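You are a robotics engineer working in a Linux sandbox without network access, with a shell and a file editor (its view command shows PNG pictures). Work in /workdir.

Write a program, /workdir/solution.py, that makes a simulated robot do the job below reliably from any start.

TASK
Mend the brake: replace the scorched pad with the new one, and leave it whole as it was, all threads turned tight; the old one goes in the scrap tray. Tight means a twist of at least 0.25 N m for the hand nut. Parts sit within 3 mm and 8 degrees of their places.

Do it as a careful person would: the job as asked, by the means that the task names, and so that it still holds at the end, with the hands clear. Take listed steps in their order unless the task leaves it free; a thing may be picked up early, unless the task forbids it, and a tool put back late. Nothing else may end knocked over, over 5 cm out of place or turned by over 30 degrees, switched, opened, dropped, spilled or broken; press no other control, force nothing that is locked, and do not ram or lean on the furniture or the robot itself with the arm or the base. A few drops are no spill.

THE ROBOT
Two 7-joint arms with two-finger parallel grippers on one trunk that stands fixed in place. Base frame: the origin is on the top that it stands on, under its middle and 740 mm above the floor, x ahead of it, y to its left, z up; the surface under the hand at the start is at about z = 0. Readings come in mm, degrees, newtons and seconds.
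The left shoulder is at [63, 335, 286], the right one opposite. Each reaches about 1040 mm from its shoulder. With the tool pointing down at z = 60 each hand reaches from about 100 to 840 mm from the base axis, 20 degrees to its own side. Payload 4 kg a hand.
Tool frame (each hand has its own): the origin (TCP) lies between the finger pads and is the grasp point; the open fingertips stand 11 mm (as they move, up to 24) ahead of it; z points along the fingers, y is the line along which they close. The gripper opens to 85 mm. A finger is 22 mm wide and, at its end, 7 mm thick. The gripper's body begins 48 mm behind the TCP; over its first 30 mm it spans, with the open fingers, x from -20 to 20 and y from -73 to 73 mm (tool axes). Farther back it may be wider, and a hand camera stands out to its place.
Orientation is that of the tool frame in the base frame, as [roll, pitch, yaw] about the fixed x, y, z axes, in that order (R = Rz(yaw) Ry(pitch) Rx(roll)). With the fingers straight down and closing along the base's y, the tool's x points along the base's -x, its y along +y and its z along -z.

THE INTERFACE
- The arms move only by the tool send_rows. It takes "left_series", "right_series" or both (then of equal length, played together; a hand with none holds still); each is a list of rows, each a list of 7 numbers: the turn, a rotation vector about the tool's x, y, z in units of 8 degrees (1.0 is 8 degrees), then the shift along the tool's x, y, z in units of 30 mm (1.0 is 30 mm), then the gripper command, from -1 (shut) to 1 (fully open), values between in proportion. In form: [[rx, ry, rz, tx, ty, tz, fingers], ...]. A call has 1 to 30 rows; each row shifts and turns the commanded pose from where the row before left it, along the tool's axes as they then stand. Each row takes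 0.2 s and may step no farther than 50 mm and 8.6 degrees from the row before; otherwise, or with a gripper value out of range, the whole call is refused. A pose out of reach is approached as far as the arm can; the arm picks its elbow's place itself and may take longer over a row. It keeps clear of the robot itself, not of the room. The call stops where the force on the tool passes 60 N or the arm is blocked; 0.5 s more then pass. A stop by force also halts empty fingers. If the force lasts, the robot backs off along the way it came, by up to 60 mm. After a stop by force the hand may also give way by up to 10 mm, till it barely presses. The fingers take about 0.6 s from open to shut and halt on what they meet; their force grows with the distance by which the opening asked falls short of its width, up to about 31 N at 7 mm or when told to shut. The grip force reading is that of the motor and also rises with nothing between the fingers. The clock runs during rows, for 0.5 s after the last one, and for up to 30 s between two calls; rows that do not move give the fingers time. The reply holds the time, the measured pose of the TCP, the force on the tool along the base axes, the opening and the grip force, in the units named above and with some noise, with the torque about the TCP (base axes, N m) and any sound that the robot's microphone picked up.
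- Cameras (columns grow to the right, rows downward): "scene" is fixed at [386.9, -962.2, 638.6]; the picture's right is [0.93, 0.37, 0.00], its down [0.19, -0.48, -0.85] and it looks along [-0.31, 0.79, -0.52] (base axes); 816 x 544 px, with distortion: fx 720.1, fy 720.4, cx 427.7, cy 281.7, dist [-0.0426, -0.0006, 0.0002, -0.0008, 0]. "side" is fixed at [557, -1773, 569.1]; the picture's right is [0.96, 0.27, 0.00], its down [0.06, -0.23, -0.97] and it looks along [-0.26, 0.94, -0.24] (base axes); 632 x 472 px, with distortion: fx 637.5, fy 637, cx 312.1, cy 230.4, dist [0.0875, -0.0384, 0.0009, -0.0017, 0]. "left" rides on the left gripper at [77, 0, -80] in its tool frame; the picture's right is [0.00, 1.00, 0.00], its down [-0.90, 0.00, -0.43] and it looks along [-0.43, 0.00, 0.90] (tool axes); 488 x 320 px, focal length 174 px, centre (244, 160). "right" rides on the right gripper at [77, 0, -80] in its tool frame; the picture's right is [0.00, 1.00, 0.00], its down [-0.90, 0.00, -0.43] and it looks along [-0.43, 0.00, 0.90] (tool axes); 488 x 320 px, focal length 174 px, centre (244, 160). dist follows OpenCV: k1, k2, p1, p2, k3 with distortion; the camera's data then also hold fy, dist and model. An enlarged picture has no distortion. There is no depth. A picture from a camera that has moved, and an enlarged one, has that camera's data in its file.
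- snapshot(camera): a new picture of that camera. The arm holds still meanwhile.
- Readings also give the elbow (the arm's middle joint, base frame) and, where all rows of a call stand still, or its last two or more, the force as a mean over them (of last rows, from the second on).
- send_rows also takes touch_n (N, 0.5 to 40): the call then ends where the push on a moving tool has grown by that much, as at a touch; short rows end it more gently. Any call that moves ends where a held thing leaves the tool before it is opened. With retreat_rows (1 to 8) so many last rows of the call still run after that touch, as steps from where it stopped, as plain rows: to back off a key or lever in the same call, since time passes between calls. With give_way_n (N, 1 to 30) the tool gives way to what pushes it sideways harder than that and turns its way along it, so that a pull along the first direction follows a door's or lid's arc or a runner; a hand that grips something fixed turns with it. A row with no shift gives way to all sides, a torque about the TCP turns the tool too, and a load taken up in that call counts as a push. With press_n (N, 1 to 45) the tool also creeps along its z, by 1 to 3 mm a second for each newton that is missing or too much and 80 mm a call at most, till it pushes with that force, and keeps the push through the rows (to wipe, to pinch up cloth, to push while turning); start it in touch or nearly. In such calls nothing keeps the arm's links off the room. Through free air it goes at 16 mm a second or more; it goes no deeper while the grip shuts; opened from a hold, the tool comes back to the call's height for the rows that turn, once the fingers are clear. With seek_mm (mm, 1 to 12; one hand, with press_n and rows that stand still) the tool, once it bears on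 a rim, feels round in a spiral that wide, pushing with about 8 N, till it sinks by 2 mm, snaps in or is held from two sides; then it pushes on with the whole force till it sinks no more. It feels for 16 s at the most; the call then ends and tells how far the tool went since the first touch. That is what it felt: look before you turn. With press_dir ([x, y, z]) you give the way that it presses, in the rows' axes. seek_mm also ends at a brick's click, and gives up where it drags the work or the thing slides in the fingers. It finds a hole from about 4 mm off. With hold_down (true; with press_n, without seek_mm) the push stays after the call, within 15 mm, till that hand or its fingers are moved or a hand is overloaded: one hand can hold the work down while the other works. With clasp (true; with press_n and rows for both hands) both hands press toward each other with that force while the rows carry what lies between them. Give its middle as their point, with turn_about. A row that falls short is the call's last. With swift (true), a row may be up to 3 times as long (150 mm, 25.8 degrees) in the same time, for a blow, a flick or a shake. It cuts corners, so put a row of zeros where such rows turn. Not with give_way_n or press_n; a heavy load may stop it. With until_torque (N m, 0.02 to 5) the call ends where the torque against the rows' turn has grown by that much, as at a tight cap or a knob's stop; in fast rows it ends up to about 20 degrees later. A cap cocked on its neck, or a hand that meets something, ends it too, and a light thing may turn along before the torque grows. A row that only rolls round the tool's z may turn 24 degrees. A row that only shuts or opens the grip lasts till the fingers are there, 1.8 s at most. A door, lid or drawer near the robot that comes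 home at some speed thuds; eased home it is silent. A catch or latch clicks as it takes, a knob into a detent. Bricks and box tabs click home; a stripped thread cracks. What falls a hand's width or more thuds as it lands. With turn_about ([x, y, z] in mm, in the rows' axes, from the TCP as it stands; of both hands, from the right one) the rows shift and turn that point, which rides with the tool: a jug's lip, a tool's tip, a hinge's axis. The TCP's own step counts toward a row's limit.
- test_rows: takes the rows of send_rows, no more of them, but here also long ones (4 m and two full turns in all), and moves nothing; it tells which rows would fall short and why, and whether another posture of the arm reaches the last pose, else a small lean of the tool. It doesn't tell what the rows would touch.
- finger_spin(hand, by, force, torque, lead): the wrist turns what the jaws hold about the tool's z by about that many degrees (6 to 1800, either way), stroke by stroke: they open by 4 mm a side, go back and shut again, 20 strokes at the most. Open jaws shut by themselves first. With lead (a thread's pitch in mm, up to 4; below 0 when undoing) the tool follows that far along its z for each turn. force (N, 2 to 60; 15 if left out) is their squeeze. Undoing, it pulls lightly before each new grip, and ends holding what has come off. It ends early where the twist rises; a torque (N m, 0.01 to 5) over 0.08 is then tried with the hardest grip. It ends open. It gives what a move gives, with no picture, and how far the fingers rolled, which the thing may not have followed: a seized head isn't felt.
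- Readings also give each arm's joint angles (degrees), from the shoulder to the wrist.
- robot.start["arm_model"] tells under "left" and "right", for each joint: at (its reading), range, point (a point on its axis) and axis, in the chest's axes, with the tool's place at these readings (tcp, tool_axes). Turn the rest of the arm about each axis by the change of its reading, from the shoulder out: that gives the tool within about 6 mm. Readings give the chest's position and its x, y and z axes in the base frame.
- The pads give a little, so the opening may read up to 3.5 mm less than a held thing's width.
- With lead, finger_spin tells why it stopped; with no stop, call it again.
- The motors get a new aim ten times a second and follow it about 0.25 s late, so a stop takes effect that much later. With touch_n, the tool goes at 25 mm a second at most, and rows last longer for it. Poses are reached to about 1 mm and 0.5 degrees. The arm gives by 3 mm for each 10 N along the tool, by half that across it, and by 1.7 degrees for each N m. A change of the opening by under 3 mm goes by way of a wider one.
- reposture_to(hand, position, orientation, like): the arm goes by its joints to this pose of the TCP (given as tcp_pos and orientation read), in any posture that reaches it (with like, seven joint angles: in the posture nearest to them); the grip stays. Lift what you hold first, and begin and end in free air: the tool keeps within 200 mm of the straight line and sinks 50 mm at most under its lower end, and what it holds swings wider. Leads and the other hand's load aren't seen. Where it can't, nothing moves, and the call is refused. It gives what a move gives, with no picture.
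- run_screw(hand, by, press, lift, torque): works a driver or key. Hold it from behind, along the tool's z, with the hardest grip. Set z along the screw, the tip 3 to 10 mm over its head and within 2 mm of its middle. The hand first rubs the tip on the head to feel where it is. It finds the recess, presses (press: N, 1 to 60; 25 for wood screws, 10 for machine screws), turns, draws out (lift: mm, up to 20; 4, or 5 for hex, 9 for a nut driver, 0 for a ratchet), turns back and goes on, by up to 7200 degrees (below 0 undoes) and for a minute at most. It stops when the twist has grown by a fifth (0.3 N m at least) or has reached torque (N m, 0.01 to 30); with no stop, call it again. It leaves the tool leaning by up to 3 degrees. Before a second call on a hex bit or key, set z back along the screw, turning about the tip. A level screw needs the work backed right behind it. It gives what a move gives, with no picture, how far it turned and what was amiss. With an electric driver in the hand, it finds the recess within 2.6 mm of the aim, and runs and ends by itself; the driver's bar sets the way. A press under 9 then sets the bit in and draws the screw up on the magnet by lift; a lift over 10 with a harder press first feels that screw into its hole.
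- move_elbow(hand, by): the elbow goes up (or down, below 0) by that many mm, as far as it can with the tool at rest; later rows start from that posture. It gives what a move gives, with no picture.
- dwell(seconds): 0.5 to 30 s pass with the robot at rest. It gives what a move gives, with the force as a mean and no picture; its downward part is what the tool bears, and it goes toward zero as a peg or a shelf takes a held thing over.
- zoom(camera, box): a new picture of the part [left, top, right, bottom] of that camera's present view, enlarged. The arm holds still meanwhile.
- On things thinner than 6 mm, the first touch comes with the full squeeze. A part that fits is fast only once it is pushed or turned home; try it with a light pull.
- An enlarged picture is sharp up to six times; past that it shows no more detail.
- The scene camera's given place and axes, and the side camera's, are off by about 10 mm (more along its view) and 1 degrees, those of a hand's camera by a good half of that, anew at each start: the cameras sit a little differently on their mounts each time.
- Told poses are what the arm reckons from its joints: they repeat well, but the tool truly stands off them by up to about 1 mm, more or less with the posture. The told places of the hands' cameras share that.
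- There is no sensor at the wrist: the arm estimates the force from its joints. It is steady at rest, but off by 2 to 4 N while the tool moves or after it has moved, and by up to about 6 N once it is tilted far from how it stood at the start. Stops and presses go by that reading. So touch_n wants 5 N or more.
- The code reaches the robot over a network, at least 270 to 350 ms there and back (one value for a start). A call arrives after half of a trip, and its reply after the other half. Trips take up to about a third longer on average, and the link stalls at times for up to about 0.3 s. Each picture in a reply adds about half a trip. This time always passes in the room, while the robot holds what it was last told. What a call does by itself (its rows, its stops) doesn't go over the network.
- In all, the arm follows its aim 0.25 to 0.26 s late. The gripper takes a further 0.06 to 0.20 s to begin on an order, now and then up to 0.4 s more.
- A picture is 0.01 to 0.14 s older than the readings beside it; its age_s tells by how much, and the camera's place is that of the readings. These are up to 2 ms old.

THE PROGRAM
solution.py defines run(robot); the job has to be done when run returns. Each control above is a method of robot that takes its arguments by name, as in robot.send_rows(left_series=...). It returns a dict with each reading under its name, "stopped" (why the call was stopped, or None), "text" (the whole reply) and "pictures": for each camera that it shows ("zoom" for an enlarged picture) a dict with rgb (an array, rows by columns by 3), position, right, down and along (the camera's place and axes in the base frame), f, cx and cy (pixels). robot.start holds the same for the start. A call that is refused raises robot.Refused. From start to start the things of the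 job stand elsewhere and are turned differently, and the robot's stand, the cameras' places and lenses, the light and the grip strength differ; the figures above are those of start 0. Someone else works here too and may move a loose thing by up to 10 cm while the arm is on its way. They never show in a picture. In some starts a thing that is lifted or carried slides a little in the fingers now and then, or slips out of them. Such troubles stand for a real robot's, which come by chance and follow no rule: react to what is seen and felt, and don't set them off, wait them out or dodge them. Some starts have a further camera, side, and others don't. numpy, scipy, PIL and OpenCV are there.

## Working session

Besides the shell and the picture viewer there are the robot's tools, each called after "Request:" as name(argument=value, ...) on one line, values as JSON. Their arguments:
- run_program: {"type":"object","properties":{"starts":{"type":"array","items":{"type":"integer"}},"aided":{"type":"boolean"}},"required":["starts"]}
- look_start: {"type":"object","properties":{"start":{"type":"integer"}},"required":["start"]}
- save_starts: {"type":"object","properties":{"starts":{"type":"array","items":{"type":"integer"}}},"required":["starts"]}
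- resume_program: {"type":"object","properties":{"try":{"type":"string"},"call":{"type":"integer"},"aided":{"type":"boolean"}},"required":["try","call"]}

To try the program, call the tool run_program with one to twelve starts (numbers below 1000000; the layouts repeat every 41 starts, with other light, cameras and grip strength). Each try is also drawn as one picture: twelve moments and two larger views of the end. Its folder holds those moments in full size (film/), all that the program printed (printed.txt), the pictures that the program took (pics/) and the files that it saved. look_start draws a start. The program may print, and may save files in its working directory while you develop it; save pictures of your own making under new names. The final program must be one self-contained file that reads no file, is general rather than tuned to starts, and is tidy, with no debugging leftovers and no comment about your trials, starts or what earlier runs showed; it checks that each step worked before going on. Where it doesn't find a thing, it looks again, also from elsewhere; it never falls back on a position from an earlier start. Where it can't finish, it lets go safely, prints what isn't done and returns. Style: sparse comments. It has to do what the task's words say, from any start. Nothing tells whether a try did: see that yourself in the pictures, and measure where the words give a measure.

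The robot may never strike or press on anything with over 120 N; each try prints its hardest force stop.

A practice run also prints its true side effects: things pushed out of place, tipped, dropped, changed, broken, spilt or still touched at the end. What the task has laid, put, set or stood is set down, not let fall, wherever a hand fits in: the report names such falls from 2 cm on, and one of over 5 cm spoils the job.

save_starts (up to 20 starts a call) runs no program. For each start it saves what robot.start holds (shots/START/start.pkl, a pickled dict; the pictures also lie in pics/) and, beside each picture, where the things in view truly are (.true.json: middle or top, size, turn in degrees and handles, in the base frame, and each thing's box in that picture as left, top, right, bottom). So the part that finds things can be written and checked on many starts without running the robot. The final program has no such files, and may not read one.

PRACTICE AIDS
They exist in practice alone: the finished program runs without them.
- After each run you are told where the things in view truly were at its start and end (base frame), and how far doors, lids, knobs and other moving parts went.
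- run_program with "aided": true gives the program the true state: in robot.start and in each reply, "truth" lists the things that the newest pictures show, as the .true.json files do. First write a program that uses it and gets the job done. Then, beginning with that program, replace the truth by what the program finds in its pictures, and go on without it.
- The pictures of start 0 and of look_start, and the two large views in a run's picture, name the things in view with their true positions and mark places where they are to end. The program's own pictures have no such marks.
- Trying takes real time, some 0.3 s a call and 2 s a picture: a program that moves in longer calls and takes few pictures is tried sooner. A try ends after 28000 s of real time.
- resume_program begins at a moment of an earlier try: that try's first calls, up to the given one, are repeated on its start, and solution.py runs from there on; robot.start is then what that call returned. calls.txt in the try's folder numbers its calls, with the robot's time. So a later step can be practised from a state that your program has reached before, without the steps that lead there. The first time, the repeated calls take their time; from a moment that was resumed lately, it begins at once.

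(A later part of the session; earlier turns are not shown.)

```bash
cd /workdir && wc -l src/*.py && cat build.sh && cat src/a_model.py src/b_vision.py
```

```text
  222 src/a_model.py
  461 src/b_vision.py
  171 src/c_room.py
  383 src/d_arm.py
  220 src/e_look.py
  450 src/f_job.py
  166 src/z_dev.py
 2073 total
#!/bin/bash
# build.sh: with the development tail (faults from dev/faults.py); build.sh final: without
cd /workdir
if [ "$1" = final ]; then cat src/[a-y]_*.py > solution.py
else cat src/[a-z]_*.py > solution.py; python - <<'P'
import pickle,numpy as np
F=eval(open('dev/faults.py').read())
F={tuple(int(round(v)) for v in pickle.load(open(f'shots/{s}/start.pkl','rb'))['right_tcp_pos'][:2]):f for s,f in F.items()}
s=open('solution.py').read().replace('__FAULTS__',repr(F)); open('solution.py','w').write(s)
P
fi
python -m py_compile solution.py && wc -l solution.py
"""Replace the scorched pad of the coil feed brake.

Lengths are in mm, angles in degrees. A tool pose is [x, y, z, heading, lean]: the heading is
where the hand's camera stands, the lean is about the closing line and raises that camera.
"""
import re
from dataclasses import dataclass
from itertools import islice

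import cv2
import numpy as np
from scipy import ndimage
from scipy.optimize import least_squares
from scipy.spatial.transform import Rotation

UP = np.array([0.0, 0.0, 1.0])
OPEN, SHUT = 85.0, 0.0


class Trouble(Exception):
    """A step did not work."""


class Blocked(Trouble):
    """An arm met something that it should not have."""


class NoWay(Trouble):
    """No route leads to where an arm is wanted."""


# ---------------------------------------------------------------- geometry

def wrap(angle):
    return (angle + 180.0) % 360.0 - 180.0


def norm(v):
    return np.linalg.norm(v, axis=-1)


def bearing(v):
    return np.degrees(np.arctan2(v[..., 1], v[..., 0]))


def angle_between(a, b):
    return np.degrees(np.arctan2(norm(np.cross(a, b)), (a * b).sum(-1)))


def level(angle):
    a = np.radians(angle)
    return np.stack([np.cos(a), np.sin(a), np.zeros_like(a)], -1)


def at(xy, z=0.0):
    return np.array([xy[0], xy[1], z], float)


def turned(angle):
    return np.stack([level(angle), level(angle + 90.0), level(angle) * 0 + UP], -1)


def tipped(tilt, towards):
    return Rotation.from_euler("yz", [tilt, towards], degrees=True).as_matrix()


def rotation(vector):
    return Rotation.from_rotvec(vector, degrees=True).as_matrix()


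def tool_axes(heading, lean):
    out, t = level(heading), np.radians(lean)[..., None]
    x = np.cos(t) * out + np.sin(t) * UP
    z = np.sin(t) * out - np.cos(t) * UP
    return np.stack([x, np.cross(z, x), z], -1)


def raised(pose, by):
    """The pose moved up by a height, or by a vector."""
    return pose + np.r_[by if np.ndim(by) else by * UP, 0, 0]


def grid(*axes):
    return np.stack(np.meshgrid(*axes, indexing="ij"), -1).reshape(-1, len(axes))


def span(half, step):
    n = int(round(half / step))
    return np.arange(-n, n + 1) * float(step)


def square(half, step, heights=(0.0,)):
    return grid(span(half, step), span(half, step), heights)


def circle(radius, z, n):
    return radius * level(np.arange(n) * 360.0 / n) + z * UP


def rectangle(half, z):
    return np.array([(sx * half[0], sy * half[1], z) for sx, sy in ((-1, -1), (1, -1), (1, 1), (-1, 1))])


def outline(corners, n):
    """Points along the sides of a polygon, and the sides' directions."""
    a = np.array(corners, float)
    side = np.roll(a, -1, 0) - a
    points = a[:, None] + np.linspace(0.08, 0.92, n)[None, :, None] * side[:, None]
    return points.reshape(-1, 3), np.repeat(side / norm(side)[:, None], n, 0)


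def in_base(points, place):
    """Points of a thing that stands on the bench at [x, y, yaw]."""
    return points @ turned(place[2]).T + at(place)


def in_thing(points, place):
    return (points - at(place)) @ turned(place[2])


# ---------------------------------------------------------------- the things

@dataclass(frozen=True)
class Part:
    name: str
    colour: str
    half: float         # half its height
    barrels: tuple      # (radius, bottom, top) about its middle, from the lowest up
    bore: float
    width: float        # between the shut fingers
    opening: float      # of the fingers round it
    depth: float        # how far the fingertips reach past its middle
    seat: float         # height of its middle in the brake
    lobes: int = 0

    @property
    def radius(self):
        return max(self.barrels)[0]

    @property
    def reversible(self):
        return len(self.barrels) == 1

    def standoff(self, tilt):
        """Height of its middle over what it rests on."""
        t = np.radians(tilt)
        return self.half * abs(np.cos(t)) + self.radius * abs(np.sin(t))


NUT = Part("hand nut", "black", 9.0, ((14.0, -9, -5), (20.0, -5, 8.5)), 5.3, 41.5, 57.0, 6.5, 102.0, lobes=7)
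COLLAR = Part("thrust collar", "brass", 5.0, ((19.6, -4.5, 4.5),), 10.7, 38.5, 54.0, 3.5, 88.0)
SPRING = Part("brake spring", "red", 10.0, ((17.2, -8, 8),), 10.8, 33.5, 50.0, 7.0, 73.0)
PLATE = Part("pressure plate", "steel", 10.5, ((60.0, -10.5, -5.5), (18.3, -5.5, 10.5)), 10.7, 36.5, 53.0, 3.5, 52.5)
OLD_PAD = Part("scorched pad", "black", 10.0, ((14.0, -9.5, 9.5),), 0.0, 28.0, 39.0, 0.0, 32.0)
NEW_PAD = Part("new pad", "orange", 10.0, ((14.0, -9.5, 9.5),), 0.0, 28.0, 39.0, 0.0, 32.0)
STACK = (PLATE, SPRING, COLLAR, NUT)

BASE_HALF, BASE_TOP = (85.0, 85.0), 10.0
DISC = (68.5, 10.0, 21.5)
SHAFT = ((10.0, 22.0, 89.0), (5.0, 89.0, 107.5))
POCKETS, PAD_TOP = circle(44.0, NEW_PAD.seat, 6), NEW_PAD.seat + NEW_PAD.half
PITCH, THREAD_START = 1.5, 111.0
TRAY_HALF, TRAY_RIM, TRAY_FLOOR = (60.0, 50.0), 30.0, 4.0
LEAFLET_HALF, LEAFLET_FOOT, LEAFLET_RIDGE, LEAFLET_TOP = 210.0, 96.5, 37.5, 265.0
LEAFLET_FACE = np.array([(-LEAFLET_HALF, -LEAFLET_FOOT, 0), (LEAFLET_HALF, -LEAFLET_FOOT, 0),
                         (LEAFLET_HALF, LEAFLET_RIDGE, LEAFLET_TOP), (-LEAFLET_HALF, LEAFLET_RIDGE, LEAFLET_TOP)])
LEAFLET_SOLID = np.vstack([outline(LEAFLET_FACE, 9)[0], LEAFLET_FACE, rectangle((LEAFLET_HALF, LEAFLET_FOOT), 0)])
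ARM_BASE = np.vstack([circle(46, z, 16) for z in range(0, 200, 20)])
MAST_ROD = np.array([(-5.0, 0, 110), (-160, 0, 740)])
MAST_SOLIDS = (np.vstack([circle(46, z, 12) for z in (0, 90)]), grid([-117, 73], [-30, 30], [85, 125]),
               (np.linspace(*MAST_ROD, 20)[:, None] + circle(21, 0, 8)).reshape(-1, 3))


@dataclass
class Lie:
    """Where a part's middle is, and how far and which way its top is tipped."""
    middle: np.ndarray
    tilt: float = 0.0
    towards: float = 0.0

    @property
    def axes(self):
        return tipped(self.tilt, self.towards)


# ---------------------------------------------------------------- the hand

UPPER_ARM, FOREARM, WRIST = 421.0, 314.5, 309.6
HAND_CAMERA = np.array([77.0, 0.0, -80.0])
HAND_CAMERA_AXES = np.array([[0, 1, 0], [-0.9027, 0, -0.4304], [-0.4304, 0, 0.9027]]).T


def tip_ahead(opening):
    """How far the fingertips stand ahead of the TCP."""
    return np.sqrt(57.1 ** 2 - (opening / 2 - 5.3) ** 2) - 32.3


def finger_solids(opening):
    """Corners of the convex pieces of the gripper that its own camera sees, in the tool frame."""
    tip, y = tip_ahead(opening), opening / 2
    pieces = [grid([-38, 38], [-42, 42], [-70, -52]), grid([-20, 20], [-42, 42], [-70, -46])]
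    for s in (-1, 1):
        pieces += [np.vstack([grid([-11.5, 11.5], [s * y, s * (y + 7.5)], [tip - 42, tip - 5]),
                              grid([-8, 8], [s * y, s * (y + 7.5)], [tip - 1.5])]),
                   grid([-9, 9], [s * (y + 6), s * (y + 14)], [tip - 42, tip - 11]),
                   np.vstack([grid([-15, 15], [s * y, s * (y + 20)], [tip - 37]),
                              grid([-21, 21], [s * 5, s * 78], [-60])])]
    return pieces


def hand_balls(opening):
    """[x, y, z, radius] of balls that fill the wrist, the cameras and the gripper, in the tool frame."""
    tip, y = tip_ahead(opening), opening / 2
    balls = [(0, 0, z, 39) for z in range(-105, -270, -32)]
    balls += [(0, 0, -WRIST, 55), (0, 0, -66, 20), (82, 0, -92, 19), (85, 0, -112, 19), (55, 0, -100, 14),
              (-44, 0, -92, 13), (-44, 0, -114, 13), (58, 0, -152, 22)]
    for s in (-1, 1):
        balls += [(58, s * 28, -152, 22), (0, s * 25, -64, 21), (0, s * (40 + 0.14 * opening), -62, 21),
                  (0, s * (y + 12), tip - 48, 17), (0, s * (y + 7), tip - 29, 11)]
        for side in (-1, 1):
            balls += [(4 * side, s * (y + 7), tip - 16, 7.5), (6 * side, s * (y + 3.5), tip - 5, 5)]
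    return np.array(balls, float)


# ---------------------------------------------------------------- pictures

HUES = {"red": (3, 11), "orange": (29, 9), "brass": (44, 9), "blue": (208, 20)}


class View:
    """One picture and the place of its camera."""

    def __init__(self, picture):
        self.rgb = np.asarray(picture["rgb"], np.float32) / 255
        self.eye = np.array(picture["position"], float)
        self.axes = np.array([picture[k] for k in ("right", "down", "along")], float).T
        self.f = np.array([picture["f"], picture.get("fy", picture["f"])], float)
        self.centre = np.array([picture["cx"], picture["cy"]], float) - 0.5
        self.dist = picture.get("dist")
        self.fixed = True
        self.tone = cv2.GaussianBlur(np.log(self.rgb + 0.06), (0, 0), 0.9)
        self.free = np.ones(self.rgb.shape[:2], np.float32)
        self.grey = self.own_grey()
        self.maps = {}

    def own_grey(self):
        top = self.rgb.max(2)
        dull = (top - self.rgb.min(2) < 0.3 * top) & (top > 0.15) & (self.free > 0)
        return np.median(self.rgb[dull], 0) if dull.sum() > 500 else np.full(3, 0.4)

    def project(self, points):
        d = (points - self.eye) @ self.axes
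        xy = d[..., :2] / np.maximum(d[..., 2:], 1.0)
        if self.dist is not None:
            r2 = np.minimum((xy ** 2).sum(-1, keepdims=True), 1.5)
            xy = xy * (1 + self.dist[0] * r2 + self.dist[1] * r2 ** 2)
        return np.clip(xy * self.f + self.centre, -9e3, 9e3)

    def scale(self, point):
        return self.f[0] / max((point - self.eye) @ self.axes[:, 2], 30.0)

    def hide(self, solid):
        solid = solid[(solid - self.eye) @ self.axes[:, 2] > 10]
        if len(solid) > 2:
            cv2.fillConvexPoly(self.free, cv2.convexHull(np.round(self.project(solid)).astype(np.int32)), 0)

    @staticmethod
    def read(image, uv):
        flat = uv.reshape(-1, 2).astype(np.float32)
        padded = np.resize(flat, (len(flat) // 1024 + 1, 1024, 2))
        got = cv2.remap(image, padded, None, cv2.INTER_LINEAR)
        return got.reshape(-1, *image.shape[2:])[:len(flat)].reshape(*uv.shape[:-1], *image.shape[2:])

    def tint(self, colour):
        """How much each pixel is of this colour, from 0 to 1."""
        if colour not in self.maps:
            rgb = cv2.GaussianBlur(self.rgb, (0, 0), 0.7) * (self.grey.mean() / self.grey) ** 0.5
            hue, sat, val = cv2.split(cv2.cvtColor(rgb.astype(np.float32), cv2.COLOR_RGB2HSV))
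            val = val / self.grey.mean()
            if colour == "black":
                factors = [(0.85 - val) / 0.5, (0.65 - sat) / 0.15]
            elif colour == "steel":
                factors = [(val - 0.35) / 0.2, (0.4 - sat) / 0.1]
            else:
                middle, half = HUES[colour]
                factors = [(half + 4 - abs(wrap(hue - middle))) / 6, (sat - 0.3) / 0.15, (val - 0.1) / 0.1]
            self.maps[colour] = np.clip(factors, 0, 1).prod(0).astype(np.float32)
        return self.maps[colour] * self.free

    def share(self, colour, points):
        """The share of this colour among the points in sight."""
        uv = self.project(points)
        return self.read(self.tint(colour), uv).mean(-1) / np.maximum(self.read(self.free, uv).mean(-1), 0.4)

    def edge(self, uv, along, blur):
        """How clearly an edge runs this way through each pixel, from 0 to 1."""
        key = round(float(blur), 1)
        if key not in self.maps:
            tone = cv2.GaussianBlur(self.tone, (0, 0), key)
            gx, gy = (cv2.Sobel(tone, -1, *d, scale=np.hypot(key, 1.2) / 8) for d in ((1, 0), (0, 1)))
            self.maps[key] = np.dstack([(gx * gx).sum(2), (gx * gy).sum(2), (gy * gy).sum(2)])
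        tx, ty = np.moveaxis(along, -1, 0) / (norm(along) + 1e-6)
        xx, xy, yy = np.moveaxis(self.read(self.maps[key], uv), -1, 0)
        across = xx * ty ** 2 - 2 * xy * tx * ty + yy * tx ** 2
        match = np.maximum(2 * across - xx - yy, 0) / (xx + yy + 1e-6)
        strength = np.sqrt(xx + yy)
        return match ** 2 * strength / (strength + 0.08)

    def mean_in_sight(self, values, uv, weights):
        seen = self.read(self.free, uv) * weights
        return (values * seen).sum(-1) / np.maximum(seen.sum(-1), 0.6 * weights.sum(-1) + 1e-6)

    def contour(self, points, tangents, blur):
        """How well edges run through the points, from 0 to 1."""
        uv = self.project(points)
        along = self.project(points + tangents) - uv
        return self.mean_in_sight(self.edge(uv, along, blur), uv, norm(along))

    def silhouette(self, points):
        """How much of the points' outline has an edge within 2 mm of it, from 0 to 1."""
        hull = cv2.convexHull(self.project(points).astype(np.float32))[:, 0]
        hull = np.vstack([hull, hull[0]])
        way = np.r_[0, np.cumsum(norm(np.diff(hull, axis=0)))]
        uv = np.stack([np.interp(np.arange(60) * way[-1] / 60, way, c) for c in hull.T], 1)
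        along = np.roll(uv, -1, 0) - np.roll(uv, 1, 0)
        normal = along[:, ::-1] * [1, -1] / (norm(along)[:, None] + 1e-6)
        comb = uv + span(2, 0.4)[:, None, None] * self.scale(points.mean(0)) * normal
        return self.mean_in_sight(np.clip(self.edge(comb, along, 0.8).max(0) / 0.25 - 0.8, 0, 1), uv, np.ones(60))


class Body:
    """The edges of a thing made of upright barrels (radius, bottom, top, x, y, lobes), bores and lines."""

    def __init__(self, barrels=(), bores=(), lines=()):
        self.barrels = [(*barrel, 0, 0, 0)[:6] for barrel in barrels]
        points, tangents = [p for p, _ in lines], [t for _, t in lines]
        rims = [(r, z, x, y, lobes) for r, z0, z1, x, y, lobes in self.barrels for z in (z0, z1)]
        for r, z, x, y, lobes in rims + [(r, z, 0, 0, 0) for r, z in bores]:
            n = int(20 + r * 1.6)
            wave = bool(lobes) * np.cos(lobes * np.arange(n) * 2 * np.pi / n)
            ring = circle(1.0, 0.0, n) * (r + wave)[:, None] + [x, y, z]
            along = np.roll(ring, -1, 0) - np.roll(ring, 1, 0)
            points.append(ring)
            tangents.append(along / norm(along)[:, None])
        self.points, self.tangents = np.vstack(points), np.vstack(tangents)

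    def in_sight(self, points, eye):
        ray = eye - points
        rise = np.where(abs(ray[:, 2]) < 1e-3, 1e-3, ray[:, 2])
        seen = np.ones(len(points), bool)
        for r, z0, z1, x, y, lobes in self.barrels:
            t0, t1 = np.sort([(z - points[:, 2]) / rise for z in (z0 + 0.3, z1 - 0.3)], 0).clip(0, 1)
            off = points[:, :2] - [x, y]
< truncated lines 375-412 >
...,
                   [(NUT.bore, NUT.seat + NUT.half)], [outline(rectangle(BASE_HALF, BASE_TOP - 0.5), 22)])
OPEN_BRAKE = Body([DISC, *SHAFT] + [(NEW_PAD.radius, z - 2, PAD_TOP - 0.5, x, y) for x, y, z in POCKETS])
TRAY = Body(lines=[outline(rectangle(TRAY_HALF, TRAY_RIM), 16)])
LEAFLET = Body(lines=[outline(LEAFLET_FACE, 40)])


# ---------------------------------------------------------------- matching edges

def search(views, body, turns, origins, step):
    """How well the body's edges show, for each turn and each origin."""
    scores, centre = np.zeros((len(turns), len(origins))), origins.mean(0)
    for view in views:
        blur = np.clip(0.5 * step * view.scale(centre), 0.8, 6)
        for score, axes in zip(scores, turns):
            points, tangents = body.edges(view, axes, centre)
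            some = slice(None, None, len(points) // 140 + 1)
            score += view.contour(points[some] @ axes.T + origins[:, None], tangents[some] @ axes.T, blur)
    return scores / len(views)


def best_pose(views, body, turns, origins, step):
    turn, origin = divmod(search(views, body, turns, origins, step).argmax(), len(origins))
    return turns[turn], origins[origin]


def trace(view, body, axes, origin, reach):
    """Pairs the body's edge points with the picture's edges up to `reach` pixels off."""
    points, tangents = body.edges(view, axes, origin)
    uv = view.project(points @ axes.T + origin)
    t = view.project((points + tangents) @ axes.T + origin) - uv
    normal = t[:, ::-1] * [1, -1] / (norm(t)[:, None] + 1e-9)
    steps = span(reach + 1.5, 0.5)
    comb = uv[:, None] + steps[None, :, None] * normal[:, None]
    keep = view.read(view.free, comb).min(1) > 0.9
    points, uv, normal, comb = points[keep], uv[keep], normal[keep], comb[keep]
    profile = view.read(view.tone, comb)
    slope, steps = norm(profile[:, 4:] - profile[:, :-4]), steps[3:-3]
    a, b, c = slope[:, :-2], slope[:, 1:-1], slope[:, 2:]
    peak = np.where((b >= a) & (b > c), b / (b + 0.15), 0) * np.exp(-(steps / reach) ** 2)
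    rows, best = np.arange(len(uv)), peak.argmax(1)
    a, b, c = a[rows, best], b[rows, best], c[rows, best]
    off = steps[best] + np.clip(0.25 * (a - c) / np.minimum(a - 2 * b + c, -1e-6), -0.5, 0.5)
    weight = np.where((peak[rows, best] > 0) & (b > 0.03), b / (b + 0.1), 0)
    return points, uv + off[:, None] * normal, normal, weight


FLAT, TUMBLING = np.array([10, 10, 0, 0, 0, 10]), np.array([10, 10, 10, 20, 20, 20])


def fit(views, body, axes, origin, freedom, reaches=(7, 4, 2.5, 2.5)):
    """Draws a pose onto the edges, within a freedom of shift and turn; gives it and the share of edges met."""
    def pose(x):
        return rotation(x[3:] * freedom[3:]) @ axes, origin + x[:3] * freedom[:3]

    def misfits(x):
        turn, place = pose(x)
        return np.concatenate([((view.project(points @ turn.T + place) - target) * normal).sum(1) * weight
                               for view, (points, target, normal, weight) in zip(views, traced)] + [0.5 * x])

    x = np.zeros(6)
    for reach in reaches:
        traced = [trace(view, body, *pose(x), reach) for view in views]
        x = least_squares(misfits, x, loss="cauchy", f_scale=reach / 5, max_nfev=20).x
    weights = np.concatenate([pairs[3] for pairs in traced])
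    met = abs(misfits(x)[:-6]) < 1.3 * weights
    return (*pose(x), met.sum() / max(len(met), 30 * len(views)))


def align(view, body, near, half, step, yaws):
    """The [x, y, yaw] of a body that stands on the bench, and the share of edges met."""
    pose = best_pose([view], body, turned(yaws), square(half, step) + at(near), step)
    axes, origin, met = fit([view], body, *pose, FLAT)
    return at(origin, bearing(axes[:, 0])), met


class HandCamera:
    """A hand's camera, with its true place in the tool frame."""

    def __init__(self, picture, tcp):
        self.axes, self.eye, self.greys = HAND_CAMERA_AXES, HAND_CAMERA, []
        self.f, self.size = picture["f"], np.array(np.shape(picture["rgb"])[1::-1])
        self.shift = tcp - self.told_tool(View(picture))[1]

    @staticmethod
    def told_tool(view):
        axes = view.axes @ HAND_CAMERA_AXES.T
        return axes, view.eye - axes @ HAND_CAMERA

    def view(self, picture, opening):
        view = View(picture)
        axes, tcp = self.told_tool(view)
        view.axes, view.eye, view.fixed = axes @ self.axes, tcp + self.shift + axes @ self.eye, False
        for solid in finger_solids(opening):
            view.hide(solid @ axes.T + tcp + self.shift)
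        if picture["f"] < 1.01 * self.f or not self.greys:
            self.greys.append(view.own_grey())
        view.grey = np.median(self.greys, 0)
        return view

    def box(self, point, radius):
        """The part of the picture that shows what lies within `radius` of a point in the tool frame."""
        d = (point - self.eye) @ self.axes
        scale = self.f / max(d[2], 30.0)
        half = self.size / 2 * np.clip(2 * radius * scale / self.size[1], 1 / 6, 1)
        middle = np.clip(self.size / 2 + d[:2] * scale, half, self.size - half)
        return [int(v) for v in np.r_[middle - half, middle + half]]

    def calibrate(self, picture, opening):
        """Finds the camera's place from where it sees the fingers."""
        view, body = View(picture), finger_edges(opening)
        axes, tcp = self.told_tool(view)
        for half, step in ((18, 1.5), (3, 0.6)):
            shifts = square(half, step, span(1.2 * half, 2 * step)) @ view.axes.T
            tcp = best_pose([view], body, [axes], tcp + shifts, step)[1]
        axes, tcp, met = fit([view], body, axes, tcp, np.array([9, 9, 9, 0.3, 0.3, 0.3]), (7, 5, 3, 2.5))
        if met > 0.6:
            self.axes, self.eye = axes.T @ view.axes, axes.T @ (view.eye - tcp)


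# ---------------------------------------------------------------- finding things

def patch(radius, z):
    return np.vstack([circle(radius, z, 8), circle(radius / 2, z, 4)])


def core(part):
    """Points inside a part's widest barrel."""
    radius, bottom, top = max(part.barrels)
    return circle((radius + part.bore) / 2, (bottom + top) / 2, 10)


def brake_look(view, spots):
    def share(colour, points):
        return view.share(colour, spots[:, None] + points)
    blue = share("blue", circle(66, 19, 24)) - share("blue", np.vstack([circle(100, 5, 12), circle(25, 47, 6)]))
    stack = sum(share(part.colour, circle(part.radius * 0.8, part.seat, 6)) for part in STACK[1:])
    return np.maximum(blue, 0) * (1 + stack) / 2


def tray_look(view, spots):
    inside, around = (view.share("red", spots[:, None] + points) for points in (patch(42, 20), circle(92, 20, 12)))
    return np.maximum(inside - around, 0) ** 2


def part_look(part):
    def look(view, spots):
        middles = spots[:, None] + part.half * UP
        if part is PLATE:
            rim = circle(part.radius, part.barrels[0][2], 24)
            return view.contour(middles + rim, np.cross(UP, rim) / part.radius, 1.5) ** 2
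        sectors = view.share(part.colour, middles[:, None] + circle(part.radius + 18, 0, 12).reshape(6, 2, 3))
        return np.maximum(view.share(part.colour, middles + core(part)) - np.sort(sectors)[:, -2], 0)
    return look


def vote(views, look, likely=None, count=1):
    """Bench places where the views, each within its own error, agree on a thing; the best first."""
    xs, ys = np.arange(-300.0, 760, 6), span(800, 6)
    spots = grid(xs, ys, [0.0])
    total = np.zeros((len(xs), len(ys)))
    for view in views:
        score = look(view, spots).reshape(total.shape)
        slack, trust, peak = (13, 0.6, 0.05) if view.fixed else (5, 1.0, 0.3)
        total += trust * (ndimage.maximum_filter(score, slack) + peak * score)
    total = ndimage.gaussian_filter(total, 0.8).ravel() * (likely(spots) if likely else 1)
    found = []
    while len(found) < count and total.max() > 0.12:
        found.append(spots[total.argmax()])
        total[norm(spots - found[-1]) < 70] = 0
    return found


def find_leaflet(views, brake):
    """The leaflet's [x, y, yaw], by its white face and its rim, and the share of the rim that shows there."""
    rim, along = outline(LEAFLET_FACE, 9)
    normal = np.cross(LEAFLET_FACE[1] - LEAFLET_FACE[0], LEAFLET_FACE[3] - LEAFLET_FACE[0])
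    inward = np.cross(normal / norm(normal), along)
    close = [view for view in views if not view.fixed]
    pales = [np.log(cv2.GaussianBlur(cv2.dilate(view.rgb.min(2), np.ones((3, 3))), (0, 0), 1) + 0.06) for view in views]

    def placed(points, places):
        return points @ turned(places[:, 2]).transpose(0, 2, 1) + (places * [1, 1, 0])[:, None]

    def paleness(places, margin):
        total, borders = 0, [placed(rim + s * margin * inward, places) for s in (1, -1)]
        for view, pale in zip(views, pales):
            inner, outer = map(view.project, borders)
            face = view.read(pale, inner)
            step = np.clip(face - view.read(pale, outer), -0.15, 0.4)
            step *= np.where(step > 0, np.clip((face - np.percentile(pale, 97) + 0.5) / 0.3, 0, 1), 1)
            total += (step * view.read(view.free, inner) * view.read(view.free, outer)).mean(1)
        return total

    def edginess(places, blur):
        total, points, ahead = 0, placed(rim, places), placed(rim + along, places)
        for view in close:
            uv = view.project(points)
            total += (view.edge(uv, view.project(ahead) - uv, blur) * view.read(view.free, uv)).mean(1)
        return total

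    def best(places, score, count):
        scores = np.concatenate([score(some) for some in np.array_split(places, len(places) // 4000 + 1)])
        return places[np.argsort(-scores)[:count]]

    def around(places, *extent):
        return np.unique((places[:, None] + square(*extent)).reshape(-1, 3), axis=0)

    places = square(480, 24, np.arange(0.0, 360, 6))
    places = places[(places * level(places[:, 2] + 90)).sum(1) > 130] + at(brake).round()
    places = best(places, lambda some: paleness(some, 24), 400)
    places = best(around(places, 16, 8, span(4, 2)), lambda some: paleness(some, 14) + edginess(some, 2.0), 30)
    place, = best(around(places, 6, 2, span(1, 0.5)), lambda some: paleness(some, 9) + 2 * edginess(some, 0.8), 1)
    axes, origin, met = fit(close, LEAFLET, turned(place[2]), at(place), np.array([5, 5, 0, 0, 0, 2]), (3, 2))
    return at(origin, bearing(axes[:, 0])), met


def bench_reach(views, brake, side, known):
    """How far the bench is seen to go on from the brake, to one side, beyond the points known to be on it."""
    out, across = level(brake[2] + side), level(brake[2] + side + 90)
    known = known - at(brake)
    offsets = np.arange((known @ out).max(), (known @ out).max() + 450, 6)
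    along = np.linspace(max((known @ across).min(), -350), min((known @ across).max(), 350), 50)
    lines = at(brake) + offsets[:, None, None] * out + along[:, None] * across
    in_sight, edge = np.zeros((2, len(offsets)), bool)
    for view in views:
        inner, outer = (view.project(lines + s * out) for s in (-10, 10))
        seen = view.read(view.free, inner) * view.read(view.free, outer) > 0.99
        steps = view.read(view.tone, inner) - view.read(view.tone, outer)
        for i in np.flatnonzero(seen.sum(1) >= 20):
            in_sight[i] = True
            edge[i] |= norm(np.median(steps[i, seen[i]], 0)) > 0.2
    return offsets[np.argmax(np.r_[(edge | ~in_sight)[:-1], True])]


def measure_tray(view, near):
    """The tray's [x, y, yaw], and how well it shows there."""
    place, met = align(view, TRAY, near, 24, 4, np.arange(0.0, 180, 5))
    return place, met * view.share("red", in_base(TRAY.points * [0.88, 0.88, 1], place)) ** 3


def colour_shares(views, part, colour, axes, middles):
    return [view.share(colour, middles[..., None, :] + core(part) @ axes.T) for view in views]


def best_fits(views, part, turns, middles, step, freedom, count):
    """The best of these poses of a part, made exact."""
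    body = body_of(part)
    tinted = [0.2 + np.mean(colour_shares(views, part, part.colour, axes, middles), 0) for axes in turns]
    scores = search(views, body, turns, middles, step) * tinted
    spins = turned(np.arange(max(part.lobes, 1)) * 360.0 / max(part.lobes, 1) ** 2)
    for turn in np.argsort(-scores.max(1))[:count]:
        axes, middle, _ = fit(views, body, turns[turn], middles[scores[turn].argmax()], freedom, (7, 4))
        axes, middle = best_pose(views, body, axes @ spins, middle + square(1, 1), 1)
        yield fit(views, body, axes, middle, freedom, (4, 2.5, 2.5))[:2]


def evidence(view, part, axes, middle):
    """How well a view, within its own error, shows a part's edges and its outline."""
    body, middles = body_of(part), middle + square(1.5, 0.5) @ view.axes.T
    scores = search([view], body, [axes], middles, 0)[0]
    return scores.max(), view.silhouette(body.points @ axes.T + middles[scores.argmax()])


def measure_shifted(view, part, lie, half):
    """The lie of a part that has at most been shifted by `half`; None if it is not there."""
    (axes, middle), = best_fits([view], part, [lie.axes], square(half, 2) + lie.middle, 2, FLAT, 1)
    colours = [part.colour] + ["steel"] * (part.colour == "black")      # black glares from straight above
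    tinted = max(colour_shares([view], part, colour, axes, middle)[0] for colour in colours)
    if evidence(view, part, axes, middle)[0] * min(tinted / 0.3, 1) > 0.42:
        return Lie(middle, lie.tilt, lie.towards)
    return None


def measure_tumbled(views, part, middles):
    """The lies, of any tilt and near these middles, in which all views show a part; the likeliest first."""
    steepest = 20 if part is PLATE else 90 if part.reversible else 180
    turns = [tipped(tilt, towards) for tilt in np.linspace(0, steepest, max(steepest // 22, 2) + 1)
             for towards in np.linspace(0, 360, int(1 + 16 * np.sin(np.radians(tilt)) ** 0.7), endpoint=False)]
    if part is not PLATE:
        ball = np.vstack([core(part), core(part)[:, ::-1]]) * 0.8
        filled = np.prod([0.1 + view.share(part.colour, middles[:, None] + ball) for view in views], 0)
        middles = middles[np.argsort(-filled)[:900]]
    found = []
    for axes, middle in best_fits(views, part, turns, middles, 4.0, TUMBLING, 10):
        edges, outlines = np.transpose([evidence(view, part, axes, middle) for view in views])
        tinted = max(colour_shares(views, part, part.colour, axes, middle))
        if edges.min() > 0.33 and outlines.min() > 0.8 and tinted > 0.3:
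            axis = axes[:, 2] * (-1 if part.reversible and axes[2, 2] < 0 else 1)
            tilt = np.degrees(np.arccos(np.clip(axis[2], -1, 1)))
            lie = Lie(middle, tilt, bearing(axis)) if tilt > (4 if part is PLATE else 14) else Lie(middle)
            found.append((edges.mean() + outlines.mean() - 0.1 * abs(np.sin(np.radians(2 * tilt))), lie))
    return [lie for _, lie in sorted(found, key=lambda entry: -entry[0])]
```

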